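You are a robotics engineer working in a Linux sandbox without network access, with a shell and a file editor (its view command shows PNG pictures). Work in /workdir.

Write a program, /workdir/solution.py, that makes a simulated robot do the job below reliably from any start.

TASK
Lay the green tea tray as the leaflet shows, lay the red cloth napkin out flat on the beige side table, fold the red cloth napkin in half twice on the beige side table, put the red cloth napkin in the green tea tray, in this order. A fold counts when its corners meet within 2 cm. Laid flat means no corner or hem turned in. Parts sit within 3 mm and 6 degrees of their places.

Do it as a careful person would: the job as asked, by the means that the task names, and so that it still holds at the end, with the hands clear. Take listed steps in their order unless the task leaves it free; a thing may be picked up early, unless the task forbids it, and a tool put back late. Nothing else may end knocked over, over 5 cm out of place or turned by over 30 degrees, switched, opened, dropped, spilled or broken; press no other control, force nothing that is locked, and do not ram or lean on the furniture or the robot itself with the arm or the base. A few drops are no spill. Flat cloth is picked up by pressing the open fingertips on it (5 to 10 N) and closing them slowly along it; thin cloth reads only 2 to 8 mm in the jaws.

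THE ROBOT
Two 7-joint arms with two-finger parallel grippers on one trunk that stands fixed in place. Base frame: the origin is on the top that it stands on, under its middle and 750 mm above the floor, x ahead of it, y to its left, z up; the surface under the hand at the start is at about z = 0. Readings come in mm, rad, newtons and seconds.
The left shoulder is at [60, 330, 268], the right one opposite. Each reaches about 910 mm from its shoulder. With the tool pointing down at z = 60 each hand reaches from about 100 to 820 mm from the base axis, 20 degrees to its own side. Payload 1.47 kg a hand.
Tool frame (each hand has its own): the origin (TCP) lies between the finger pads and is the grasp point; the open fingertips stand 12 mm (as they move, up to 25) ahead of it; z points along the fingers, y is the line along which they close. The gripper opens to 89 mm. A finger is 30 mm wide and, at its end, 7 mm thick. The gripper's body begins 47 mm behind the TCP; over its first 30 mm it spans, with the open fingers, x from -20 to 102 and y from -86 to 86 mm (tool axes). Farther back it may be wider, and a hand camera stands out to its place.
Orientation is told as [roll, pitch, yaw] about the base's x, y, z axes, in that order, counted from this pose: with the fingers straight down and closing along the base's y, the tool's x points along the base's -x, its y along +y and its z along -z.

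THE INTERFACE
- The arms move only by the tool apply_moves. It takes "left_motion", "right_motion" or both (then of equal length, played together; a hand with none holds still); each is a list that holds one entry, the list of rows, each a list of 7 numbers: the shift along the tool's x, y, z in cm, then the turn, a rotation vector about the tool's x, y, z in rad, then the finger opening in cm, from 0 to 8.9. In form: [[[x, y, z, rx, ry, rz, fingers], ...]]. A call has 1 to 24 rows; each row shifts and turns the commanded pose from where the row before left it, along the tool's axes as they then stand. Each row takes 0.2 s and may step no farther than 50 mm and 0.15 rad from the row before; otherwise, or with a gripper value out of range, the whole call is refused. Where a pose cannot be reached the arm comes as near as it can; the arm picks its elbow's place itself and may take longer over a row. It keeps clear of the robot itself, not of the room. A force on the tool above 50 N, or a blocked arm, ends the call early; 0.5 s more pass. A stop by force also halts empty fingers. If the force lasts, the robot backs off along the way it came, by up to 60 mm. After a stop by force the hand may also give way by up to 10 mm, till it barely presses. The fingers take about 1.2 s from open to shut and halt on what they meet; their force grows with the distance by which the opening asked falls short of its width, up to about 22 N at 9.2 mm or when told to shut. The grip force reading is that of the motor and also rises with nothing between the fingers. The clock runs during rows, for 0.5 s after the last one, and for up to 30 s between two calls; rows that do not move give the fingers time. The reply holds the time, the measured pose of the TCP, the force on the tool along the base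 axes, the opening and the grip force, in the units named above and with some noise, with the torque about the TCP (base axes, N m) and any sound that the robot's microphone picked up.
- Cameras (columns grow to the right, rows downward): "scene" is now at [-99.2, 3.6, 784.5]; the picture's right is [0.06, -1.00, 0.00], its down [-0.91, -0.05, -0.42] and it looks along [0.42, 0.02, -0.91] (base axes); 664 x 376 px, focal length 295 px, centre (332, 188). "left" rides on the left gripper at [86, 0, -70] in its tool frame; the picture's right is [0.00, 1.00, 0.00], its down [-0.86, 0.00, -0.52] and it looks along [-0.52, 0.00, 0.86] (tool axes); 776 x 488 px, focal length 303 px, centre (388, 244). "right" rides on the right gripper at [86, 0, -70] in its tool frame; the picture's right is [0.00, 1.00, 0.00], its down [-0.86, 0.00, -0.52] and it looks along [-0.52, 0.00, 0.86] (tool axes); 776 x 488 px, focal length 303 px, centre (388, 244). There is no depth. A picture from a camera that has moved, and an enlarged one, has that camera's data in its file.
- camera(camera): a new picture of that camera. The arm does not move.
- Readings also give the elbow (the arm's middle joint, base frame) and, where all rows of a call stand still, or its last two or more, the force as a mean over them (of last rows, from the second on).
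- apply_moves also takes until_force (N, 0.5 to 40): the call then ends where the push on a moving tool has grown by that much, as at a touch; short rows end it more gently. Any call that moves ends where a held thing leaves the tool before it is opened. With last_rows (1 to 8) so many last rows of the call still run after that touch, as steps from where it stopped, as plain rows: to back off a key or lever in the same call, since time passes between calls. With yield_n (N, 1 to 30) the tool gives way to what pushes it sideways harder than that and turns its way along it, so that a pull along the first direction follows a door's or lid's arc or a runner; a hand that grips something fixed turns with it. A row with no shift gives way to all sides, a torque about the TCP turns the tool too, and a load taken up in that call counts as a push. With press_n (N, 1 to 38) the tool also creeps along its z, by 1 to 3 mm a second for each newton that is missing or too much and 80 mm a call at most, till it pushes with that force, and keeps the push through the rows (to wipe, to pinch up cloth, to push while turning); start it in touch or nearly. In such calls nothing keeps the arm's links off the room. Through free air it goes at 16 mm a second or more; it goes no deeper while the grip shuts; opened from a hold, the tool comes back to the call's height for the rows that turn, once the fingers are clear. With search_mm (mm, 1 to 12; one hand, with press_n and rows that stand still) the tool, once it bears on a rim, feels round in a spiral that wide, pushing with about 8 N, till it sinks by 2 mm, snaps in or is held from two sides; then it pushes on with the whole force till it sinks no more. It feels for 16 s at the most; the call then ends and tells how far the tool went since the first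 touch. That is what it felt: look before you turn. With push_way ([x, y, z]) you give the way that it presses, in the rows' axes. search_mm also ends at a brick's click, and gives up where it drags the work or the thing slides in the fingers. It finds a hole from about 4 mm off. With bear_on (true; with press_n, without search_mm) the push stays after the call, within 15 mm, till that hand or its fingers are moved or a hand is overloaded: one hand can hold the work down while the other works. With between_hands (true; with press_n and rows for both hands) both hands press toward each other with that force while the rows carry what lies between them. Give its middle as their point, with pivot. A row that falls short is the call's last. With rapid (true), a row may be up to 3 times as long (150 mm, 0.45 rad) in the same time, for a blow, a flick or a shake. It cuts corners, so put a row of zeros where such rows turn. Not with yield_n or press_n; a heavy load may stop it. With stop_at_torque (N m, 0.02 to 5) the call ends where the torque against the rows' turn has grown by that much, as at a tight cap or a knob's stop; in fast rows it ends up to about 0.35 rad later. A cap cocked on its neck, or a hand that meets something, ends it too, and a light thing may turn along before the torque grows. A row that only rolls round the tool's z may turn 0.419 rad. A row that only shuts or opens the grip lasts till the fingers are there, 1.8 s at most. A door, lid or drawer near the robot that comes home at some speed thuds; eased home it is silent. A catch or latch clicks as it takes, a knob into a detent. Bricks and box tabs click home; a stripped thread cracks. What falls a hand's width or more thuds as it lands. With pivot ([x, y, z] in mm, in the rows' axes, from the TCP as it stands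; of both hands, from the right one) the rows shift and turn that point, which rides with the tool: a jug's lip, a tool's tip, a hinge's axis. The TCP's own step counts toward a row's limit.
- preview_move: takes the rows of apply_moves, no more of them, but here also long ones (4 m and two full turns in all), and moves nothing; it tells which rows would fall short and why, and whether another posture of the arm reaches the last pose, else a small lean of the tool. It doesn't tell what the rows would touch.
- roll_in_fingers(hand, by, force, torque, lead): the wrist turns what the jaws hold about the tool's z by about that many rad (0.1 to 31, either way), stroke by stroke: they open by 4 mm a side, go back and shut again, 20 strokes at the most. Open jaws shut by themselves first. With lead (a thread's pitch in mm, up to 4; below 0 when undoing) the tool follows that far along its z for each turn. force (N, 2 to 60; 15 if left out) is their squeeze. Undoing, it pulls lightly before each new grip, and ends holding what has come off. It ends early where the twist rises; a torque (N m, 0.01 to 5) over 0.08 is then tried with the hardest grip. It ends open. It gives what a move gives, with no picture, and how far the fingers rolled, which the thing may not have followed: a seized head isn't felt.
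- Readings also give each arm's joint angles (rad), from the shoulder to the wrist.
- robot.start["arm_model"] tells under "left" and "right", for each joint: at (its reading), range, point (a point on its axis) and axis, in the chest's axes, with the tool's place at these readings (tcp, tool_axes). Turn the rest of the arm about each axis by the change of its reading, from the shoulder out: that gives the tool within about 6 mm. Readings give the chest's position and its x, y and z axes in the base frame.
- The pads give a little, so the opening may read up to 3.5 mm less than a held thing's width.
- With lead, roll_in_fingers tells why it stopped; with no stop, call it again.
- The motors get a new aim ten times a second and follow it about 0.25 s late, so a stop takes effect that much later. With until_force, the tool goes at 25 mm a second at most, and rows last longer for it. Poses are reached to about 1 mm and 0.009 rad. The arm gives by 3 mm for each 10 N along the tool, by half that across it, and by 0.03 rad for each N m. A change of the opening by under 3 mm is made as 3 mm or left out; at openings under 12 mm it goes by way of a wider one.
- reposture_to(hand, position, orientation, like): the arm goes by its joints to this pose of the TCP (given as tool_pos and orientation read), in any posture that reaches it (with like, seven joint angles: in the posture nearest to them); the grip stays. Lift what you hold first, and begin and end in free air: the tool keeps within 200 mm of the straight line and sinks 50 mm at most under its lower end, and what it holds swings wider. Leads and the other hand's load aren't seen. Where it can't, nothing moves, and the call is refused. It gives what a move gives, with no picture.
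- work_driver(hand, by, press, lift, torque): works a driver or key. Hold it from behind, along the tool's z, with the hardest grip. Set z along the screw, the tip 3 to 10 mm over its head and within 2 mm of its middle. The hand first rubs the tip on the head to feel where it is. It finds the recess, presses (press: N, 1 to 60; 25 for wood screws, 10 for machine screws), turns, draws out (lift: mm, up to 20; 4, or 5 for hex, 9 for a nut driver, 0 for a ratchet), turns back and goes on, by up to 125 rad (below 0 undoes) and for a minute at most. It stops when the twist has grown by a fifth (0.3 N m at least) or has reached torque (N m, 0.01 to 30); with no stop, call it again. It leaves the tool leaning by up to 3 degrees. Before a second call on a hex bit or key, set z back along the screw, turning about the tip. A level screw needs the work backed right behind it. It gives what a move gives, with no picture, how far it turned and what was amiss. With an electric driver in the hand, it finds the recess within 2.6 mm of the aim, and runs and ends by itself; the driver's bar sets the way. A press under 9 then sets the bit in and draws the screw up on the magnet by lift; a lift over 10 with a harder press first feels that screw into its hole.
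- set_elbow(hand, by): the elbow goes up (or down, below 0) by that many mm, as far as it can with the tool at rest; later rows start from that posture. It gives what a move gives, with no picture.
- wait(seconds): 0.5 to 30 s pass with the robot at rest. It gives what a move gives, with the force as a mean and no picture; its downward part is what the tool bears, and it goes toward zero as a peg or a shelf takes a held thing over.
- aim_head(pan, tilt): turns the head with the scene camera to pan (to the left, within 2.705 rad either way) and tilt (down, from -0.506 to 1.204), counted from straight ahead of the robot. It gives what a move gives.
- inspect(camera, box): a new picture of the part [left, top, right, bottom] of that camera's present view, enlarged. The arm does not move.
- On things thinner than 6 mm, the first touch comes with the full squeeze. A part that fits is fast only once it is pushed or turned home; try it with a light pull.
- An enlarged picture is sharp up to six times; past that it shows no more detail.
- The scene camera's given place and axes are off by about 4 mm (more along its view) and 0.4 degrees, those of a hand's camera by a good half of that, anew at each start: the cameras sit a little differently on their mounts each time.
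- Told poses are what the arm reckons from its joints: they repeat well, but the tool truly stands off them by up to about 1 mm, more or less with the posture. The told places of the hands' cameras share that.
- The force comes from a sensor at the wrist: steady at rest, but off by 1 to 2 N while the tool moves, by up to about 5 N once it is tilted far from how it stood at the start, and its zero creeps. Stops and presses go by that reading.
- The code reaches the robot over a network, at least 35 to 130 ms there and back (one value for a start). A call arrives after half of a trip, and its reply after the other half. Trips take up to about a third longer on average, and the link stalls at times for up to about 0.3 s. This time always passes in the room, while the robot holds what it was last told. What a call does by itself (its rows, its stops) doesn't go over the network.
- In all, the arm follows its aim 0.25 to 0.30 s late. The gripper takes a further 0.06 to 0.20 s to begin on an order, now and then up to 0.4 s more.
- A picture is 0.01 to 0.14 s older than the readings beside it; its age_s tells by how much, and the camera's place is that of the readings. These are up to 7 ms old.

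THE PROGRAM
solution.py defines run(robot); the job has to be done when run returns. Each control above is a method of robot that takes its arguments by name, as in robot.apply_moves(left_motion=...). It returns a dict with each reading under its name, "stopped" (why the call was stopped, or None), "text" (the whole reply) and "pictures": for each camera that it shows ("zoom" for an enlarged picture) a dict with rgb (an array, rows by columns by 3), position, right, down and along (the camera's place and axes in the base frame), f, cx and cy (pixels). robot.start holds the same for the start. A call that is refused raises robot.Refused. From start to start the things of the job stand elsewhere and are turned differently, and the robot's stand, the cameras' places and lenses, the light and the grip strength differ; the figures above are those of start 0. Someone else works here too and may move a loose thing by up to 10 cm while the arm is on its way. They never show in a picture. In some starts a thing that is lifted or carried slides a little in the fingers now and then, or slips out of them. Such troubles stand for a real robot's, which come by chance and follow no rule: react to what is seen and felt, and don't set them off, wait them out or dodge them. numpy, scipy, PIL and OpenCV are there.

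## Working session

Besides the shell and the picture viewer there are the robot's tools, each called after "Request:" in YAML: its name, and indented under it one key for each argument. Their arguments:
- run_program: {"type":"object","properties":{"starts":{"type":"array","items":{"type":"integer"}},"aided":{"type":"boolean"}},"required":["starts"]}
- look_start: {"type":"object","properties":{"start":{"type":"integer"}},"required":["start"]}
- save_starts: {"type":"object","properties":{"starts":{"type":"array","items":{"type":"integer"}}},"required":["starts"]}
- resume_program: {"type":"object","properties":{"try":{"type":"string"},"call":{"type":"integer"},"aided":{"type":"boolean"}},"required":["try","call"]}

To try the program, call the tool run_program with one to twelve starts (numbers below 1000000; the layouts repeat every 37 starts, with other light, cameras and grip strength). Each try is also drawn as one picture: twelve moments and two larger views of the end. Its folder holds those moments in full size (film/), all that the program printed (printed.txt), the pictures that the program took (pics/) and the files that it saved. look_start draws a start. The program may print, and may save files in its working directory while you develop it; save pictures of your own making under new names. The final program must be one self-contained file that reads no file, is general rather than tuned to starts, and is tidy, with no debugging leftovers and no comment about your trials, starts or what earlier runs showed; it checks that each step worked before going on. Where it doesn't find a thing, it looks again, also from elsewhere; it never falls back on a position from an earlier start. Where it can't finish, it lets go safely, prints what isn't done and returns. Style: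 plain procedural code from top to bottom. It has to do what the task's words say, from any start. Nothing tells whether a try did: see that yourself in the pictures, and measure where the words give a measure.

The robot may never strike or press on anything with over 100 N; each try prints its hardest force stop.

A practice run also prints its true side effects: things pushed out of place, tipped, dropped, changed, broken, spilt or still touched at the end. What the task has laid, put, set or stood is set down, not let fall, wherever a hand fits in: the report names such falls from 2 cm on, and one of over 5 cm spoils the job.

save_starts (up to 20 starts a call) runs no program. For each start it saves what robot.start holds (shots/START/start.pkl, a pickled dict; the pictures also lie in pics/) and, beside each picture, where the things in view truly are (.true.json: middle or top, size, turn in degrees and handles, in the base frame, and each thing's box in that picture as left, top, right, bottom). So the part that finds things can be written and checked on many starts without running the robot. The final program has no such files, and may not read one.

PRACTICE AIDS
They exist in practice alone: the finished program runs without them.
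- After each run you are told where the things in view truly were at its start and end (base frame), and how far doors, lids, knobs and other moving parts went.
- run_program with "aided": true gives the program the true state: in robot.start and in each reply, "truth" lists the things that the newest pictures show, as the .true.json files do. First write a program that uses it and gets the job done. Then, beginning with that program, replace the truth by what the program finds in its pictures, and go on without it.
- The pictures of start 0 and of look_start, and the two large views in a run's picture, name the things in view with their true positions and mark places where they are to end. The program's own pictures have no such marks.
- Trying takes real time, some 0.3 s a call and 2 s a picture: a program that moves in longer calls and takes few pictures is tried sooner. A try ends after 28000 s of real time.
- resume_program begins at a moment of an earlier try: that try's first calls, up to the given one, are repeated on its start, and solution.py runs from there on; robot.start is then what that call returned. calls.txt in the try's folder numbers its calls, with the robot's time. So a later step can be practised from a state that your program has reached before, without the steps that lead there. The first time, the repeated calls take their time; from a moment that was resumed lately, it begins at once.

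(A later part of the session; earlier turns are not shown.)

```bash
cd /workdir && sed -n 290,530p src/cloth.py
```

```text
    closer = hover(hand, p, yaw, gap)
    if closer is None:
        return None
    landmark = p if landmark is None else landmark
    window = mesh(landmark - 45, landmark + 45, 3.0, 0.0)[..., :2].reshape(-1, 2)
    shifts = mesh((-12, -12), (12.1, 12.1), 1.5, 0.0)[..., :2].reshape(-1, 2)
    misfit = sum(abs(read(closer, layer, window + shifts[:, None]) - read(shape, layer, window)).mean(1) for layer in ("patch", "stripes"))
    best = np.argmin(misfit + 0.0005 * np.linalg.norm(shifts, axis=1))
    note("closer", hand, shifts[best], misfit[best])
    return p + shifts[best] * (misfit[best] < 0.22) if misfit[best] < 0.38 else None


def facing(shape, left, right):
    """For two points of the rim: the way from the napkin's body to the line through them, and each hand's side of that way."""
    line = np.arctan2(*(left - right)[::-1])
    side = 1 if (left - shape["middle"]) @ heading(line - np.pi / 2) > 0 else -1
    return line - side * np.pi / 2, {"left": side, "right": -side}


def pinch_up(spots, gap):
    """Pinch crumpled cloth, again and wider where the fingers come up empty. Returns whether all hands hold it."""
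    for more in (0.0, 10.0):
        pinch(spots, gap + more, 22.0)
        spots = {h: xy for h, xy in spots.items() if width(h) < 1.3}
        if not spots:
            return True
    return False


def hang(shape, grip):
    """Lift the napkin by one grip until it hangs free, and draw it out along the table."""
    p, gap = grip["p"], 34.0 if grip["on"] == "tip" else 40.0
    hand = "left"
    lane = find_lane({hand: 0}, 0.0, HANG, -np.pi / 2, np.arange(0, 1.0, 0.15), (400, 120))
    end, way, path = lane
    turn = wrap(way - np.arctan2(*(p - shape["middle"])[::-1]))
    yaw = either_way(hand, p, grip["ridge"], turn, [end - path[0][0] * heading(way), end])
    take_turn(hand)
    p = come_over(hand, shape, p, yaw, gap)
    if p is None:
        return
    holds = {hand: (0, yaw + turn - way, 0.0)}
    forget_napkin()
    if not (pinch_up({hand: p}, gap) and bear(holds, lifting(p, way - turn, 0.0, lane, 0.0), 45.0) and bear(holds, landing(lane, 0.0), 32.0)):
        return give_up_hold([hand])
    leave([hand], way, 30.0, 0.0)
    now["napkin"] = end - 170 * heading(way)


def ready_hands(shape, grips, half, gap, path, turns, suits=None):
    """Choose a lane for spreading, and bring both hands over their grips. Returns the lane, spots and holds, or None."""
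    way, sides = facing(shape, *(g["p"] for g in grips.values()))
    spots, others = {}, {"left": grips["right"]["p"], "right": grips["left"]["p"]}
    for wish, swings in (((1 - sides["left"]) * np.pi / 2, turns), (way, (0, 0.15))):
        lane = find_lane(sides, half, path, wish, swings, (SIDE, SIDE), suits)
        turn = wrap(lane[1] - way)
        yaws = {h: either_way(h, g["p"], g["ridge"], turn, lane_ends(lane, sides[h] * half), others[h]) for h, g in grips.items()}
        if not all(faces_point(g["p"], yaws[h], others[h]) for h, g in grips.items()):
            break
    else:
        return None
    make_way(grips["left"]["p"])
    for hand in HANDS:
        spots[hand] = come_over(hand, shape, grips[hand]["p"], yaws[hand], gap)
        if spots[hand] is None:
            return None
    return lane, spots, {h: (sides[h], yaws[h] + turn - lane[1], 0.0) for h in HANDS}


def spread(shape, grips):
    """Lift the napkin by two grips, draw it taut between them and lay it down, folded there, with its body trailing."""
    ready = ready_hands(shape, grips, 142.0, 38.0, SPREAD, (0, 0.15, 0.3, 0.45))
    if ready is None:
        return
    lane, spots, holds = ready
    sides = {h: holds[h][0] for h in HANDS}
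    forget_napkin()
    half = np.linalg.norm(spots["left"] - spots["right"]) / 2
    if not (pinch_up(spots, 38.0) and bear(holds, lifting(*held_line(sides, lane), lane, min(half - 4, 130)), 35.0)):
        return give_up_hold(HANDS)
    half = stretch(320.0) / 2 - 4
    if half > 153:
        lane = find_lane(sides, 190.0, DIAGONAL, lane[1], (0, 0.15, 0.3, 0.45), (278, 300))
        bear(holds, [(lane[0] - lane[2][0][0] * heading(lane[1]), lane[1], half, lane[2][0][1])])
        half = stretch(410.0) / 2 - 4
    note("taut", 2 * half + 8)
    film("taut")
    if not bear(holds, landing(lane, half, 16.0)):
        return give_up_hold(HANDS)
    leave(HANDS, lane[1], 30.0, 15.0)
    now["napkin"], now["creases"] = lane[0] - 125 * heading(lane[1]), [lane[1]]


def flaw(hems, way):
    """How much the hem that faces a direction is turned in or crumpled (0 to 1)."""
    return np.clip((85 - sum((np.cos(hem["ways"] - way) < -0.8).sum() for hem in hems)) / 33, 0, 1)


def spread_by_hem(shape, grips):
    """Lift the napkin by a ridge along one hem, so that the other hems fall open, lay it down and smooth the ridge out.

    It is laid so that it can be folded next, or taken by the hem opposite a side that is still turned in.
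    """
    span = np.linalg.norm(grips["left"]["p"] - grips["right"]["p"])
    faces, hems = facing(shape, *(g["p"] for g in grips.values()))[0], hems_of(shape)
    wishes = {k: 0.12 + 0.3 * flaw(hems, faces - k * np.pi / 2) * shape["share"] for k in (-1, 1)}

    def suits(middles, way):
        rooms = [(wish, line_room(middles, way + k * np.pi / 2, 130.0, 143.0)) for k, wish in wishes.items()]
        rooms.append((0.4, np.maximum(*(line_room(middles, way + k * np.pi / 2, 0.0, 144.0) for k in (0, 1)))))
        return sum(wish * np.clip(room, -40, 12) for wish, room in rooms)

    ready = ready_hands(shape, grips, min(span / 2 + 8, 144.0), 36.0, BY_HEM, (0, 0.2, 0.4, 0.55, 0.67, 0.78), suits)
    if ready is None:
        return
    lane, spots, holds = ready
    if pinch(spots, 36.0, 12.0).min() < 1.3:
        return unpinch(HANDS, 36.0, 14 * heading(faces))
    earlier = now["held"]
    forget_napkin()
    holds = {h: (side, yaw - wrap(2 * yaw - np.pi) / 2, 0.42) for h, (side, yaw, _) in holds.items()}
    middle, way, half = held_line({h: holds[h][0] for h in HANDS}, lane)
    if not bear(holds, lifting(middle, way, half - 1, lane, half - 2), 35.0):
        return give_up_hold(HANDS)
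    half = stretch(310.0) / 2 - 3
    note("taut", 2 * half + 6, "span", span)
    film("taut")
    if not bear(holds, landing(lane, half)[:-1]):
        return give_up_hold(HANDS)
    film("landed")
    unpinch(HANDS, 42.0, 30 * heading(lane[1]))
    now["napkin"], now["held"] = lane[0] - 140 * heading(lane[1]), [w + lane[1] - way for w in earlier[-3:]] + [lane[1]]


def hem_grips(shape, hems):
    """Places where a ridge can be pinched up along the rim: each with the way into the cloth, and what it is worth."""
    places = []
    for tip in tips_of(shape):
        for side in (-1, 1) if tip["square"] > 0.55 else ():
            inward = tip["way"] + side * np.pi / 4
            places.append((in_frame(tip["p"], inward, 0.0, -side * 14.0), inward, "corner", 0.5))
    for hem in hems:
        places += [(hem["points"][i], hem["ways"][i], "hem", 0.0) for i in np.linspace(0, len(hem["points"]) - 1, len(hem["points"]) // 7 + 2).astype(int)]
    if shape["share"] > 0.72:
        points, ways, stray = rim_of(shape)
        places += [(points[i], ways[i], "cloth", -0.4) for i in np.flatnonzero(stray < 6)[::4]]
    grips = [{"p": p + 28 * heading(inward), "inward": inward, "ridge": inward + np.pi / 2, "on": on, "worth": worth} for p, inward, on, worth in places]
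    return [g for g in grips if read(shape, "patch", in_frame(g["p"], g["inward"], [[-20], [0], [22]], [-8, 0, 8])).mean() > 0.8]


def rate_hem(shape, hems, left, right):
    """How promising it is to lift the napkin by a ridge through two grips at its rim."""
    way, _ = facing(shape, left["p"], right["p"])
    if max(np.cos(g["inward"] - way) for g in (left, right)) > -0.95:
        return -np.inf
    value = 3.0 + np.linalg.norm(left["p"] - right["p"]) / 100 + 1.6 * flaw(hems, way + np.pi)
    line, hemmed = np.linspace(left["p"], right["p"], 20) + 28 * heading(way), np.vstack([shape["middle"]] + [h["points"] for h in hems])
    if np.mean(np.linalg.norm(line[:, None] - hemmed, axis=-1).min(1) < 16) > 0.62:
        return value
    return value - 1.2 if shape["share"] > 0.72 and max((shape["outline"] - left["p"]) @ heading(way)) < 60 else -np.inf


def rate_spread(shape, hems, left, right):
    """How promising it is to spread the napkin by any two grips."""
    beyond = max((shape["outline"] - left["p"]) @ heading(facing(shape, left["p"], right["p"])[0]))
    return min(np.linalg.norm(left["p"] - right["p"]), 290) / 200 - beyond * np.clip(5 * (shape["share"] - 0.45), 0, 1) / 110


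def promise(grip):
    """What a grip is worth, less if it was tried before."""
    return grip["worth"] - 0.6 * sum(np.linalg.norm(grip["p"] - p) < 25 for p in now["tried"])


def unfold(shape):
    """One step toward a flat napkin: spread it by a hem, else by two grips far apart, else hang it by one."""
    hems, choices = hems_of(shape), []
    grips = grips_of(shape, hems)
    for step, rate, places in ((spread_by_hem, rate_hem, hem_grips(shape, hems)), (spread, rate_spread, grips)):
        near = {h: [g for g in places if slack(h, g["p"]) > 0] for h in HANDS}
        for left, right in itertools.product(near["left"], near["right"]):
            line = left["p"] - right["p"]
            if np.linalg.norm(line) > 200 and line[1] > -30:
                again = sum(np.cos(w - facing(shape, left["p"], right["p"])[0]) > 0.8 for w in now["held"])
                choices.append((rate(shape, hems, left, right) + promise(left) + promise(right) + 0.2 * unit(line)[1] - 0.6 * again, step, left, right))
    for value, step, left, right in sorted(choices, key=lambda c: -c[0]):
        if np.isfinite(value) and shape["share"] > 0.235 and hands_room(left["p"], right["p"]) > 0 and len(now["tried"]) < 10:
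            note(step.__name__.upper(), value, [(g["p"], g["on"], round(g["worth"], 2)) for g in (left, right)])
            now["tried"] += [left["p"], right["p"]]
            return step(shape, {"left": left, "right": right})
    grip = max(grips, key=lambda g: promise(g) + 0.7 * (g["on"] in ("tip", "corner")) + g["cover"] + 0.01 * min(slack("left", g["p"]), 5)
               + (np.linalg.norm(g["p"] - shape["middle"]) - 0.5 * np.linalg.norm(g["p"] - work_spot())) / 300)
    note("HANG", grip["p"], grip["on"], grip["worth"], slack("left", grip["p"]))
    now["tried"].append(grip["p"])
    if slack("left", grip["p"]) > 0:
        return hang(shape, grip)
    draw_in(grip["p"])


def fills_square(shape):
    return shape["share"] > 0.91 and box_of(shape)[3] > 0.94


def worst_corner(shape):
    """Of a napkin that fills its square: the corner whose tip falls shortest, the way in from it, and by how much."""
    corners = []
    for way in box_of(shape)[1] + np.arange(4) * np.pi / 2:
        corner, out = corner_of(shape, (way, way + np.pi / 2)), way + np.pi / 4
        corners.append((corner, out + np.pi, 40 - rim_along(shape, [corner - 40 * heading(out)], out)[0]))
    return max(corners, key=lambda c: c[2])


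def stroke_corner(shape, corner, way, short):
    """Smooth a curled tip: draw the corner back a little, open one finger over the tip and push it out again.

    Returns whether a hand could get at it.
    """
    p = corner + (short + 28) * heading(way)
    hand = max(HANDS, key=lambda h: slack(h, p))
    if slack(hand, p) < 0 or any(np.linalg.norm(corner - q) < 25 for q in now["stroked"]):
        return False
    note("STROKE", corner, short, hand)
    now["stroked"].append(corner)
    take_turn(hand)
    p = come_over(hand, shape, p, either_way(hand, p, way + np.pi / 2, 0.0, [p]), 12.0)
    if p is not None:
        move({hand: [{"p": at(p, position(hand)[2])}, {"p": at(p, 52.0), "step": 25}]})
        press_down([hand], 5.0)
        strokes = ((10, 12.0, 2), (-3, 38.0, 5), (-3, 38.0, 2), (-13, 38.0, 2))
        move({hand: [{"p": position(hand) + at(d * heading(way), 0.0), "grip": gap, "rows": rows} for d, gap, rows in strokes]}, press_n=5.0)
        move({hand: [{"p": position(hand) + [0, 0, 20], "step": 10}, {"p": position(hand) + [0, 0, 90]}]})
    return True


def lies_flat(shape):
    """Whether four corners lie out at their full distances, with the hems between them in sight."""
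    corners = np.array([t["p"] for t in tips_of(shape) if t["square"] > 0.5])
    if len(corners) != 4:
        return False
    spans = np.sort(np.linalg.norm(corners[:, None] - corners, axis=-1), axis=1)
    hemmed = sum(len(hem["points"]) for hem in hems_of(shape))
    return spans[:, 1].min() > 290 and spans[:, 3].min() > 416 and hemmed > 320
```

```bash
cd /workdir && cat src/fold.py; cat lib.py; cat edit1.py | head -20; cat steps.sh
```

```text
# ---------------------------------------------------------------- folding the napkin and putting it in the tray

def strip_room(middle, along):
    """How far a strip that lies there is inside the space where it can be folded again and drawn away."""
    fin, wrist, far_end, far_wrist = (in_frame(middle, along, *uv) for uv in ((82, -72), (360, 0), (-SIDE / 2, 0), (-293, 0)))
    turn = 300 * (along - azimuth("right", fin) - 0.36)
    return np.min([slack("right", fin), slack("left", far_end), turn, now["table"][1][1] - 62 - wrist[..., 1], 712 - reach("left", far_wrist)], 0)


def closer_stripe(hand, stripe, inset, yaw, gap):
    """Hover over the end of a stripe and find it again from there; None if it has gone."""
    shape = hover(hand, stripe[0] + inset * heading(stripe[1]), yaw, gap)
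    return None if shape is None else find_stripe(shape, *stripe, 12.0, 0.12)


def fold_once(shape):
    """Pinch up both ends of the middle stripe, let the halves hang side by side and lay them down.

    Returns whether the napkin lay so that it could be tried.
    """
    middle, line, _, _ = box_of(shape)
    sides, spots, holds = {"left": 1, "right": -1}, {}, {}
    way = max((line % (np.pi / 2) - k * np.pi / 2 for k in (0, 1)), key=lambda w: min(line_room(middle, w, 0.0, 144.0), 5) - abs(w))
    stripes = {h: find_stripe(shape, in_frame(middle, way, 0.0, s * SIDE / 2), way - s * np.pi / 2) for h, s in sides.items()}
    if any(s is None for s in stripes.values()) or line_room(middle, way, 0.0, 144.0) < -5 or len(now["tried"]) > 2:
        return False
    note("FOLD1")
    now["tried"].append(middle)
    lane = find_lane(sides, 146.0, FOLD, 0.0, (0, 0.1, 0.2, 0.3, 0.4), (SIDE / 2, SIDE), lambda p, w: np.interp(strip_room(p, w + np.pi / 2), [-500, 0, 20], [-1000, 0, 10]))
    make_way(stripes["left"][0])
    for hand, side in sides.items():
        yaw = either_way(hand, stripes[hand][0], way + np.pi / 2, lane[1] - way, lane_ends(lane, side * 146.0))
        stripe = closer_stripe(hand, stripes[hand], 13.0, yaw, 38.0)
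        if stripe is None:
            return True
        spots[hand], holds[hand] = stripe[0] + 13 * heading(stripe[1]) - 1.0 * heading(way), (side, yaw - way, 0.0)
    widths = pinch(spots, 38.0)
    if widths.min() < 1.35 or widths.max() > 6:
        unpinch(HANDS, 38.0)
        return True
    forget_napkin()
    middle, way, half = held_line(sides, lane)
    if bear(holds, lifting(middle, way, half - 1, lane, half - 2)):
        half = stretch(320.0) / 2 - 3
        leaves("hang1", lane[1])
        if bear(holds, landing(lane, half)):
            leave(HANDS, lane[1])
            now["napkin"], now["folds"] = lane[0] - 65 * heading(lane[1]), [lane[1]]
            return True
    give_up_hold(HANDS)
    return True


def folded_once(shape):
    _, _, (length, breadth), full = box_of(shape)
    return len(now["folds"]) == 1 and 303 < length < 327 and 143 < breadth < 163 and full > 0.945


def tilted(tip, way, angle, gap, roll=0.0):
    """A stop for a hand whose wrist leans toward a direction, given the place of the fingertip on that side."""
    lean = lean_to(way, angle)
    return {"p": tip + rot([*lean, 0.0]) @ at(-gap / 2 * heading(way + roll), tips_ahead(gap)), "lean": lean, "grip": gap}


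def straddle(edge, way, inset, tilt):
    """Pin the cloth inside an edge with one fingertip of the right hand, and close the other on it from outside."""
    def pinned(z, gap):
        return tilted(at(edge - inset * heading(way), z), way + np.pi, -tilt, gap)

    move({"right": [pinned(28.0, inset + 16)]})
    move({"right": [pinned(-3.0, inset + 16)]}, 3.0, until_force=3.0)
    move({"right": [{"rows": 4}]}, press_n=5.0)
    z = position("right")[2] - pinned(0.0, inset + 16)["p"][2]
    move({"right": [dict(pinned(z, 14.0), rows=8)]}, press_n=5.0)
    move({"right": [pinned(position("right")[2] - pinned(0.0, 14.0)["p"][2], 6.0)]}, press_n=5.0)
    squeeze(["right"], press_n=5.0)
    note("straddle", width("right"), now["reply"]["right_grip_force"], "z", z, inset, tilt)
    return width("right")


def lift_fin(fin, along):
    """Take the standing ridge of the strip's spine with the right hand and raise it, so that the strip's end gapes."""
    lean = 0.14 if slack("right", fin) < 5 else 0.0
    above, down = (held_at(at(fin, z + 8 * lean), lean_to(along, -lean)) for z in (26.0, 5.8))
    move({"right": [above, dict(down, step=8), {"grip": 14.0, "rows": 3}]})
    squeeze(["right"])
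    note("fin", width("right"), now["reply"]["right_grip_force"])
    if width("right") < 1.3:
        go("right", p=at(fin, 55.0), grip=38.0)
        straddle(in_frame(fin, along, 0.0, -7.0), along - np.pi / 2, 21.0, 0.04)
    if width("right") > 1.3:
        move({"right": [held_at(at(fin, 20.0), lean_to(along, -lean)), held_at(at(in_frame(fin, along, 0.0, 10.0), 50.0), lean_to(along, -0.4))]}, 12.0)
    return width("right") > 1.3


def fold_again(strip):
    """Raise the strip's left end with the right hand, slide a finger of the left under it and turn it over to the other end.

    Returns whether the strip lay so that it could be tried.
    """
    middle, line, (length, breadth), _ = box_of(strip)
    along, end, spine = line % np.pi, length / 2 - 2, breadth / 2
    note("FOLD2", strip_room(middle, along))
    if strip_room(middle, along) < -25 or len(now["tried"]) > 3:
        return False
    now["tried"].append(middle)
    take_turn("right")
    post, corner = in_frame(middle, along, [end - 100, end - 25], [7 - spine, 20 - spine])
    seen = come_over("right", strip, post, np.clip(azimuth("right", post) + 0.45, along, along + 0.1), 30.0, corner)
    if seen is None:
        return True
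    middle, fin = middle + seen - post, seen + 40 * heading(along)

    def scoop(u, v, z, angle, gap, roll=0.0):
        return dict(tilted(at(in_frame(middle, along, u, v), z), along, angle, gap, roll), yaw=along + np.pi / 2 + roll)

    if lift_fin(fin, along):
        under, roll = 44 - spine, -0.45
        travel("left", at(in_frame(middle, along, end + 90, under + 14), 150.0), along + np.pi / 2 + roll, grip=60.0)
        glide({"left": [scoop(end + 48, under, 42, 0.75, 60.0, roll), scoop(end + 28, under, 11.3, 0.75, 60.0, roll)]})
        move({"left": [scoop(end - 18, under, 11.3, 0.75, 60.0, roll)]}, 10.0)
        lowered = held_at(at(in_frame(fin, along, 0.0, 5.0), 18.0), lean_to(along, -0.3))
        move({"left": [scoop(end - 23, under + 29, 9, 0.75, 60.0), scoop(end - 27, 10, 17, 0.95, 44.0)], "right": [{}, lowered]}, 7.0)
        move({"left": [dict(scoop(end - 29, 10, 19, 1.0, 14.0), rows=5), scoop(end - 29, 10, 19, 1.0, 6.0)]})
        squeeze(["left"])
        note("scoop", width("left"), now["reply"]["left_grip_force"])
        film("scoop")
    go("right", grip=20.0, rows=2)
    move({"right": [{"p": position("right") + [0, 0, 30], "step": 12}, {"p": position("right") + at(-100 * heading(along), 110)}]})
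    park("right")
    if 1.4 < width("left") < 7:
        arc = [scoop(u, 10 - 7 * (u < 0), z, angle, 0.0) for u, z, angle in ARC + ((25 - end, 17, -0.6),)]
        if glide({"left": arc}, 20.0):
            now.update(napkin=middle - 79 * heading(along), folds=[along - np.pi / 2, along], tried=[])
        go("left", grip=20.0, rows=2)
        off = position("left") - at(25 * heading(along), 0.0)
        move({"left": [{"p": off + [0, 0, 35], "step": 8}, {"p": off + [0, 0, 110], "lean": lean_to(along, -0.2)}]})
        go("left", p=position("left") + [0, 60, 80], lean=(0.0, 0.0))
    elif position("left")[2] < 100:
        move({"left": [scoop(end - 27, 10, 12, 0.8, 50.0), scoop(end + 28, 10, 7, 0.75, 50.0), scoop(end + 48, 10, 60, 0.5, 50.0)]}, 12.0)
        go("left", p=at(position("left"), HOVER), lean=(0.0, 0.0))
    return True


def side_of(shape, way):
    """The middle of the folded napkin's side that faces about a direction, and the way that it faces."""
    middle, line, _, _ = box_of(shape)
    way = way + wrap(4 * (line - way)) / 4
    return middle + rim_along(shape, in_frame(middle, way, 0.0, [-15, 0, 15]), way).mean() * heading(way), way


def folded_twice(shape):
    """Whether the napkin is a quarter of its square, with its top corner over the others."""
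    _, _, sides, full = box_of(shape)
    if len(now["folds"]) != 2 or sides[1] < 140 or sides[0] > 170 or full < 0.91:
        return False
    ways = [side_of(shape, way + np.pi)[1] for way in now["folds"]]
    corner = corner_of(shape, ways)
    note("  lag", corner - top_corner(shape, corner, ways))
    return np.linalg.norm(corner - top_corner(shape, corner, ways)) < 17


def mind_tray():
    """If the head sees the tray elsewhere than before, measure its place anew."""
    seen, before = table_and_tray(picture("scene"))[1], now["tray"]
    if seen is None or before is None or np.linalg.norm(seen - before) > 15:
        note("tray check", seen, before)
        sight("beaker", 2)
        now["tray"] = seen


def draw_into_tray(shape):
    """Take the napkin at its last fold, turn it toward the tray and draw it, low, over the rim.

    Returns whether that was still worth a try.
    """
    if len(now["tried"]) > 4:
        return False
    note("CARRY", VARIANT)
    edge, way = side_of(shape, now["folds"][1])
    inset = (18.0, 21.0)[VARIANT] + 5 * len(now["tried"])
    now["tried"].append(edge)
    take_turn("right")
    mind_tray()
    into, yaw = now["row"][2] - np.pi / 2, min(way - np.pi / 2, azimuth("right", edge) - 0.32)
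    edge = come_over("right", shape, edge, yaw, 38.0)
    if edge is None:
        return True
    course = [(in_frame(now["row"][:2], into, d, -139.0), into, 0.0, z) for d, z in INTO_TRAY]
    mind_elbow("right", [{"p": at(edge, 36.0)}, {"p": at(course[-1][0], 36.0), "turn": into - way}], enough=25.0)
    if VARIANT:
        move({"right": [{"p": at(edge - 8 * heading(way), 70.0), "grip": 6.0}, {"p": at(edge - 8 * heading(way), 48.0)}]})
        press_down(["right"], 7.0)
        go("right", p=position("right") + [0, 0, 25], step=12)
    if straddle(edge, way, inset, 0.0) > 1.3:
        film("held")
        keep(tag("held_r"), picture("right"))
        pivot = fingertips("right")[:2] - 95 * heading(way)
        course = [frame for frame in course[:-2] if (frame[0] - pivot) @ heading(into) > 110] + course[-2:]
        aim = into + wrap(np.arctan2(*(course[0][0] - pivot)[::-1]) - into)
        frames = [(pivot + 95 * heading(w), w, 0.0, 12.0) for w in np.linspace(way, aim, 2 + int(abs(aim - way) / 0.35))]
        frames.append((pivot + 100 * heading(aim), aim, 0.0, 32.0))
        holds = {"right": (0, yaw - way, 0.0)}
        if bear(holds, frames, 15.0):
            film("turned")
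            bear(holds, course, 15.0)
        turned = yaw_and_lean("right")[0] - yaw + way
        now["napkin"], now["folds"] = position("right")[:2] - 70 * heading(turned), [w + turned - way for w in now["folds"]]
        way = turned
    leave(["right"], way, 22.0, 5.0)
    return True


def take_out(shape):
    """Lift a napkin that lies badly in or on the tray, and lay it back on the table."""
    things, end = obstacles(), work_spot()
    spots = mesh(shape["middle"] - 100, shape["middle"] + 100, 12.0, 0.0)[..., :2].reshape(-1, 2)

    def merit(p):
        cover = read(shape, "patch", p + 26 * heading(np.arange(8) * np.pi / 4).T).mean()
        free = min(room(at(p, 22.0), 0.0, 44.0, things), reach("right", p) - 225, REACH - reach("right", p), 12)
        return 40 * cover + free + 0.03 * p[1] - 20 * sum(np.linalg.norm(p - q) < 25 for q in now["tried"])

    p = max(spots, key=merit)
    note("TAKE OUT", p, merit(p))
    now["tried"].append(p)
    take_turn("right")
    yaw = roomy_yaw("right", at(p, 22.0), 44.0, things)
    p = come_over("right", shape, p, yaw, 34.0)
    if p is None:
        return
    way = np.arctan2(*(end - p)[::-1])
    frames = [(p + share * (end - p), way, 0.0, z) for share, z in ((0.0, 330.0), (0.45, 330.0), (0.95, 110.0), (1.1, 10.0))]
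    if not (pinch_up({"right": p}, 34.0) and bear({"right": (0, yaw - way, 0.0)}, frames)):
        return give_up_hold(["right"])
    forget_napkin()
    leave(["right"], way, 30.0, 0.0)
    now["napkin"] = end - 60 * heading(way)


def napkin_step(shape):
    """Take the step that is due for a napkin that lies like this."""
    if on_tray(shape["outline"], 10.0).mean() > 0.1 and on_tray(shape["middle"], 90.0):
        return take_out(shape)
    if (folded_twice(shape) and draw_into_tray(shape)) or (folded_once(shape) and fold_again(shape)):
        return
    if fills_square(shape):
        corner, way, short = worst_corner(shape)
        note("  short", short, corner)
        if short < now["leeway"] and lies_flat(shape) and fold_once(shape):
            return
        now["leeway"] += 0.8
        if 8 < short < 14 and stroke_corner(shape, corner, way, short):
            return
    unfold(shape)


def do_napkin():
    """Look at the napkin and take the step that is due, until it lies folded in the tray."""
    now["napkin"] = np.mean(now["cloth"], 0) if now["cloth"] else work_spot()
    for hand in HANDS[::-1]:
        park(hand)
    call("aim_head", pan=0.0, tilt=1.1)
    pic = picture("scene")
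    now.update(leaflet=leaflet_corner(pic), tray=table_and_tray(pic)[1], cloth=[], leeway=9.5)
    forget_napkin()
    for _ in range(STEPS):
        time_check()
        try:
            shape = view_napkin()
            if on_tray(shape["outline"], 2.0).all() and folded_twice(shape):
                return
            napkin_step(shape)
        except RuntimeError as trouble:
            print("Starting this step afresh:", trouble)
            let_everything_go()
    raise RuntimeError("the napkin would not come to lie folded in the tray")

def tag(name):
    return "%04d_%s" % (now["reply"]["clock"], name)


def state(name):
    t = truth("napkin")
    if t:
        t = t[0]
        c = np.array(t["own_corners"])
        d = lambda i, j: int(np.linalg.norm(c[i] - c[j]))
        note("  ==", name, "open", t["lies_open"], "top", t["top_z"], c.astype(int).tolist(), "sides", [d(0, 1), d(1, 2), d(2, 3), d(3, 0)], "diag", [d(0, 2), d(1, 3)])


def saw(pic, shape):
    keep(tag("view"), pic, shape={**shape, "patch": shape["patch"].astype(bool), "stripes": shape["stripes"].astype(np.float16)})
    state("view")
    note("  saw", round(shape["share"], 3), box_of(shape)[2], round(box_of(shape)[3], 3), len(now.get("folds", [])), [(t["p"].astype(int).tolist(), int(np.degrees(t["angle"])), round(float(t["square"]), 1)) for t in tips_of(shape)])


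def film(name):
    keep(tag(name), picture("scene"))
    state(name)


def leaves(name, way):
    keep(tag(name), picture("scene"))
    t = truth("napkin")
    if t:
        c = np.array(t[0]["own_corners"])
        d = c[:, :2] - fingertips("right")[:2]
        note("  ==", name, "along", (d @ heading(way)).round().astype(int), "across", (d @ heading(way + np.pi / 2)).round().astype(int), "z", c[:, 2].astype(int), "tips z", [round(fingertips(h)[2]) for h in HANDS], "w", [width(h) for h in HANDS])


T0 = time.time()


def time_check():
    if time.time() - T0 > LIMIT * 60:
        raise RuntimeError("time is up")
import re
def sub(path, old, new, count=1):
    s = open(path).read()
    assert s.count(old) >= 1, (path, old)
    assert count != 1 or s.count(old) == 1, (path, old, s.count(old))
    open(path, 'w').write(s.replace(old, new))
B, T, C, F, N = ('src/%s.py' % n for n in ('base', 'tray', 'cloth', 'fold', 'napsee'))
# A, B
sub(T, '''    now["table"] = np.min(extents, 0), np.max(extents, 0)
''', '''    now["table"] = np.min(extents + [tray - 260], 0), np.max(extents, 0)
''')
sub(T, 'share > 0.35 and np.linalg.norm(seen - foot) < 3', 'share > 0.55 and np.linalg.norm(seen - foot) < 3')
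sub(T, '        if share > 0.3:\n', '        if share > 0.4:\n')
sub(T, '''    for allowed in (1.6, 1.8, 2.1, 2.6):
        seen = sight(kind, ring)
        if seen is None:
''', '''    misses = 0
    for allowed in (1.6, 1.8, 2.1, 2.6):
        seen = sight(kind, ring)
        if seen is None or misses > 1:
#!/bin/bash
# steps.sh NNN : one line per start
for d in runs/$1_*; do echo -n "${d##*_start}: "; grep "TRAY DONE\|END\|SPREAD\|HANG\|FOLD\|CARRY\|GIVE\|== view\|STOP" $d/log.txt | awk '{ if ($2=="==") printf "(%s) ", $5; else {n=$2; if(n=="SPREAD_BY_HEM")n="HEM"; printf "%s:%s ", $1, n}}'; echo; done
```

```bash
cd /workdir && ./steps.sh 078; echo; grep -n "FOLD2" -A9 runs/078_start1/log.txt | cut -c1-220; cat t37.py; ls runs/078_start1 | tr '\n' ' '
```

```text
0: 380:TRAY (0.19) 388:HANG (0.21) 404:HANG (0.36) 456:SPREAD (0.44) 526:HEM (0.79) 607:HEM (0.98) 679:FOLD1 (0.5) 724:FOLD2 (0.26) 780:CARRY 839:STOP (0.26) 852:CARRY (0.26) 886:CARRY (0.31) (0.53) 969:SPREAD (0.72) 1037:HEM (0.96) 1096:HEM 1148:END 
1: 57:STOP 120:STOP 408:TRAY (0.18) 415:HANG (0.19) 430:HANG (0.45) 467:SPREAD (0.59) 516:HEM (0.95) 573:FOLD1 (0.49) 627:FOLD2 (0.27) 687:HANG (0.35) 726:SPREAD (0.48) 812:SPREAD (0.8) 861:HEM (0.9) 917:HEM (0.9) 970:HEM (0.99) 1028:FOLD1 (0.5) 1072:FOLD2 (0.26) 1132:HANG 1174:END 
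11: 390:TRAY (0.18) 400:HANG (0.18) 415:HANG (0.38) 465:SPREAD (0.4) 528:SPREAD (0.32) 594:HANG (0.44) 637:SPREAD (0.58) 710:HEM (0.92) 780:HEM (0.94) 844:HEM (0.97) 913:FOLD1 (0.5) 960:FOLD2 (0.26) 1024:CARRY (0.26) 1113:END 
12: 360:STOP 381:TRAY (0.25) 388:HANG (0.3) 439:SPREAD (0.85) 499:HEM (0.99) 569:FOLD1 (0.5) 624:FOLD2 (0.27) 674:CARRY (0.26) (0.45) 782:SPREAD (0.63) 848:HEM (0.98) 908:FOLD1 (0.5) 963:FOLD2 (0.27) 1026:CARRY (0.27) 1096:END 
13: 358:TRAY (0.23) 368:HANG (0.26) 382:HANG (0.45) 424:SPREAD (0.46) 502:SPREAD (0.56) 563:SPREAD (0.35) 617:SPREAD 986:END 
2: 402:TRAY (0.19) 410:HANG (0.37) 458:SPREAD (0.45) 540:SPREAD (0.45) 541:SPREAD (0.81) 607:HEM (0.95) 664:HEM (0.98) 717:HEM (0.98) 772:FOLD1 (0.5) 821:FOLD2 (0.27) 882:CARRY (0.26) 981:END 
3: 392:TRAY (0.2) 399:HANG (0.31) 441:SPREAD (0.47) 516:SPREAD (0.59) 605:SPREAD (0.69) 665:SPREAD (0.81) 725:HEM (0.99) (1.0) 810:FOLD1 (0.51) 858:FOLD2 (0.27) 912:CARRY (0.26) 995:END 
4: 366:TRAY (0.19) 376:HANG (0.45) 410:SPREAD (0.61) 477:HEM (0.98) 554:FOLD1 (0.5) 609:FOLD2 (0.26) 662:CARRY (0.26) 704:CARRY (0.26) 740:CARRY (0.25) (0.39) 881:HEM (0.47) 951:HEM (0.61) 1007:HEM (0.61) 1084:HEM 1132:END 
5: 424:TRAY (0.2) 433:HANG (0.31) 473:SPREAD (0.76) 521:HEM (0.91) 582:HEM (0.99) 828:HEM (1.0) 891:FOLD1 (0.5) 937:FOLD2 (0.27) 988:CARRY (0.27) 1031:CARRY (0.27) 1067:CARRY (0.26) 1104:CARRY (0.28) (0.35) 1202:SPREAD (0.58) 1261:SPREAD (0.83) 1316:HEM 1362:END 
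6: 391:TRAY (0.2) 396:HANG (0.41) 433:SPREAD (0.51) 485:SPREAD (0.47) 537:SPREAD (0.74) 600:SPREAD (0.74) 675:HEM (0.98) 739:FOLD1 (0.5) 793:FOLD2 (0.26) 844:CARRY (0.27) 890:CARRY (0.27) (0.39) 988:SPREAD (0.67) 1044:SPREAD (0.57) 1137:SPREAD (0.47) 1201:SPREAD 1246:END 
8: 163:STOP 366:TRAY (0.16) 377:HANG (0.23) 433:HANG (0.45) 473:SPREAD (0.53) 527:HEM (0.95) 583:HEM (1.0) 650:HEM (1.0) (1.0) 736:FOLD1 (0.51) 796:FOLD2 (0.27) 861:CARRY (0.26) 930:END 
9: 374:TRAY (0.17) 381:HANG (0.19) 397:HANG (0.47) 446:SPREAD (0.61) 506:HEM (0.98) 560:FOLD1 (0.51) 616:FOLD2 (0.26) 666:CARRY (0.25) 757:END 

89:627 FOLD2 20.4
90-634 closer right [3. 0.] 0.25
91-648 fin 1.6 28.2
92-662 scoop 2.0 28.3
93-662   == scoop open 0.48 top 46.0 [[339, 186, 2], [362, -116, 1], [361, -113, 2], [369, 182, 32]] sides [302, 3, 296, 42] diag [299, 299]
94-687   == view open 0.27 top 35.0 [[335, -101, 1], [362, -119, 1], [362, -117, 2], [376, -123, 2]] sides [32, 2, 15, 46] diag [31, 14]
95-687   saw 0.26 [174.  160.5] 0.91 2 [([347, 41], 99, 1.0), ([334, -97], 109, 0.7), ([507, -108], 114, 0.3), ([506, 26], 116, 0.7)]
96-687 HANG [355.63   2.24] corner 0.4 190.63
97-687 lane [ 390.   -144.46] -1.57 (470.0, 440) free, lies, suits 39.46 46.77 None
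98-692 closer left [ 6.  -1.5] 0.11
--
159:1072 FOLD2 21.71
160-1080 closer right [4.5 0. ] 0.26
161-1090 fin 2.0 27.8
162-1107 scoop 2.0 28.1
163-1107   == scoop open 0.47 top 45.0 [[365, -121, 1], [357, 187, 6], [356, 197, 8], [355, -116, 1]] sides [308, 10, 313, 11] diag [318, 303]
164-1132   == view open 0.26 top 24.0 [[365, -121, 1], [355, -107, 7], [355, -126, 8], [355, -117, 1]] sides [18, 19, 11, 10] diag [13, 11]
165-1132   saw 0.24 [160.5 157.5] 0.95 2 [([351, -121], 93, 0.4), ([504, 36], 99, 1.0), ([503, -109], 102, 1.0), ([349, 35], 111, 1.0)]
166-1132   lag [ -2.15 -17.23]
167-1132 HANG [361.83  -2.63] corner 0.4 196.83
168-1132 lane [ 390.   -144.46] -1.57 (470.0, 440) free, lies, suits 39.46 46.77 None
from util import *
ims=[]
for s,k in ((21,0),(21,1),(29,0),(7,0),(29,1),(33,0),(22,0),(35,0)):
    d=glob.glob(f'runs/077_*start{s}')[0]
    f=sorted(glob.glob(d+'/*_scoop.pkl'))[k]; q=pickle.load(open(f,'rb')); pic=q['pic']
    uv=project(pic,np.array(q['reply']['left_tool_pos'])).astype(int)
    x0,y0=np.clip(uv[0]-45,0,664-130),np.clip(uv[1]-45,0,376-100); im=pic['rgb'][y0:y0+100,x0:x0+130]
    im=cv2.resize(im,(416,320),interpolation=cv2.INTER_CUBIC); cv2.putText(im,f'{s} {k}',(3,14),0,.5,(255,0,255),1); ims.append(im)
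for s,k in ((21,0),(21,1),(29,0),(7,0),(29,1),(33,0),(22,0),(35,0)):
    d=glob.glob(f'runs/077_*start{s}')[0]
    t=int(sorted(glob.glob(d+'/*_scoop.pkl'))[k].split('/')[-1][:4])
    f=[f for f in sorted(glob.glob(d+'/*_hover_r.pkl')) if int(f.split('/')[-1][:4])<t][-1]
    im=pickle.load(open(f,'rb'))['pic']['rgb'][120:400,200:564]; im=cv2.resize(im,(416,320)); cv2.putText(im,f'{s} {k}',(3,14),0,.5,(255,0,255),1); ims.append(im)
save('a',grid(ims,4))
0415_view.pkl 0430_view.pkl 0433_hover_l.pkl 0467_view.pkl 0470_hover_l.pkl 0473_hover_r.pkl 0496_taut.pkl 0516_view.pkl 0520_hover_l.pkl 0523_hover_r.pkl 0549_taut.pkl 0558_landed.pkl 0572_view.pkl 0575_hover_l.pkl 0579_hover_r.pkl 0607_hang1.pkl 0626_view.pkl 0633_hover_r.pkl 0662_scoop.pkl 0687_view.pkl 0692_hover_l.pkl 0725_view.pkl 0730_hover_l.pkl 0735_hover_r.pkl 0791_taut.pkl 0811_view.pkl 0814_hover_l.pkl 0820_hover_r.pkl 0840_taut.pkl 0860_view.pkl 0863_hover_l.pkl 0866_hover_r.pkl 0893_taut.pkl 0901_landed.pkl 0917_view.pkl 0920_hover_l.pkl 0923_hover_r.pkl 0944_taut.pkl 0953_landed.pkl 0970_view.pkl 0976_hover_l.pkl 0979_hover_r.pkl 1001_taut.pkl 1010_landed.pkl 1027_view.pkl 1030_hover_l.pkl 1033_hover_r.pkl 1054_hang1.pkl 1071_view.pkl 1079_hover_r.pkl 1107_scoop.pkl 1132_view.pkl 1136_hover_l.pkl calls.txt film film.png joints.txt log.txt pics printed.txt solution.py 
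```

```bash
cd /workdir && for d in runs/078_*; do echo "== $d"; grep "FOLD2\| fin \|scoop\| lag\|CARRY\|straddle\|TAKE\|STROKE" $d/log.txt | grep -v "==" | cut -c1-110; done
```

```text
== runs/078_start0
724 FOLD2 9.08
741 fin 2.2 21.8
757 scoop 2.2 21.9
780   lag [ 1.58 -4.73]
780 CARRY 1
828 straddle 7.6 4.0 z 3.11 21.0 0.0
852   lag [1.79 2.6 ]
852 CARRY 1
876 straddle 0.0 15.9 z 1.66 26.0 0.0
886   lag [2.13 1.99]
886 CARRY 1
912 straddle 2.5 21.9 z 1.63 31.0 0.0
930 TAKE OUT [ 279.36 -217.22] 45.48
== runs/078_start1
627 FOLD2 20.4
648 fin 1.6 28.2
662 scoop 2.0 28.3
1072 FOLD2 21.71
1090 fin 2.0 27.8
1107 scoop 2.0 28.1
1132   lag [ -2.15 -17.23]
== runs/078_start11
960 FOLD2 5.11
983 fin 1.6 27.8
1000 scoop 2.1 27.7
1024   lag [-7.07 -2.84]
1024 CARRY 1
1064 straddle 3.6 28.5 z 1.41 21.0 0.0
1096   lag [4.92 5.17]
== runs/078_start12
624 FOLD2 16.05
636 fin 1.6 27.4
651 scoop 1.9 28.5
674   lag [-11.97  -6.64]
674 CARRY 0
716 straddle 5.9 4.6 z 3.04 18.0 0.0
746   lag [25.59 10.38]
746 TAKE OUT [ 296.24 -296.97] 43.09
963 FOLD2 16.08
988 fin 1.6 27.6
1003 scoop 1.9 27.8
1026   lag [-10.2   -5.93]
1026 CARRY 0
1051 straddle 4.3 27.5 z 2.44 18.0 0.0
1080   lag [13.06  5.49]
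== runs/078_start13
== runs/078_start2
821 FOLD2 17.61
843 fin 1.9 21.1
858 scoop 1.9 21.9
882   lag [-8.42 -4.65]
882 CARRY 1
929 straddle 6.5 2.3 z 2.11 21.0 0.0
963   lag [4.23 6.68]
== runs/078_start3
785 STROKE [357.97 236.43] 9.95 right
858 FOLD2 20.67
875 fin 1.9 28.1
889 scoop 1.9 27.7
912   lag [-3.51  1.  ]
912 CARRY 0
944 straddle 3.2 28.0 z 2.24 18.0 0.0
977   lag [-0.11  2.49]
== runs/078_start4
609 FOLD2 14.43
622 fin 2.0 22.7
636 scoop 2.0 25.3
662   lag [-3.9  0.7]
662 CARRY 1
693 straddle 0.0 20.2 z 2.31 21.0 0.0
704   lag [-4.78 -3.06]
704 CARRY 1
729 straddle 0.0 20.3 z 1.96 26.0 0.0
740   lag [-5.22 -2.35]
740 CARRY 1
781 straddle 6.2 5.2 z 2.03 31.0 0.0
812 TAKE OUT [ 325.12 -234.61] 44.96
== runs/078_start5
937 FOLD2 3.64
950 fin 2.0 28.0
966 scoop 2.0 27.8
988   lag [ -3.39 -12.  ]
988 CARRY 1
1018 straddle 0.0 22.8 z 2.91 21.0 0.0
1031   lag [ -4.24 -13.83]
1031 CARRY 1
1056 straddle 0.0 22.2 z 2.36 26.0 0.0
1067   lag [ -4.27 -13.3 ]
1067 CARRY 1
1092 straddle 0.8 28.0 z 2.13 31.0 0.0
1104   lag [ -3.72 -13.99]
1104 CARRY 1
1129 straddle 2.0 28.0 z 1.93 36.0 0.0
1159 TAKE OUT [ 251.58 -178.68] 46.64
== runs/078_start6
793 FOLD2 15.21
805 fin 1.6 27.9
821 scoop 2.0 27.7
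844   lag [-2.52 -4.45]
844 CARRY 1
878 straddle 0.0 20.1 z 2.21 21.0 0.0
890   lag [-3.1  -4.81]
890 CARRY 1
918 straddle 2.4 28.1 z 1.56 26.0 0.0
949 TAKE OUT [ 297.12 -227.8 ] 45.17
== runs/078_start8
711 STROKE [244.44 173.56] 12.68 right
796 FOLD2 -6.75
823 fin 1.6 28.1
838 scoop 2.0 27.8
861   lag [-1.73 -9.43]
861 CARRY 0
885 straddle 10.4 28.5 z 2.74 18.0 0.0
912   lag [3.18 9.71]
== runs/078_start9
616 FOLD2 17.31
628 fin 1.7 25.2
642 scoop 2.0 28.0
666   lag [-8.71 -5.49]
666 CARRY 0
709 straddle 6.1 4.7 z 1.84 18.0 0.0
740   lag [4.78 7.54]
```

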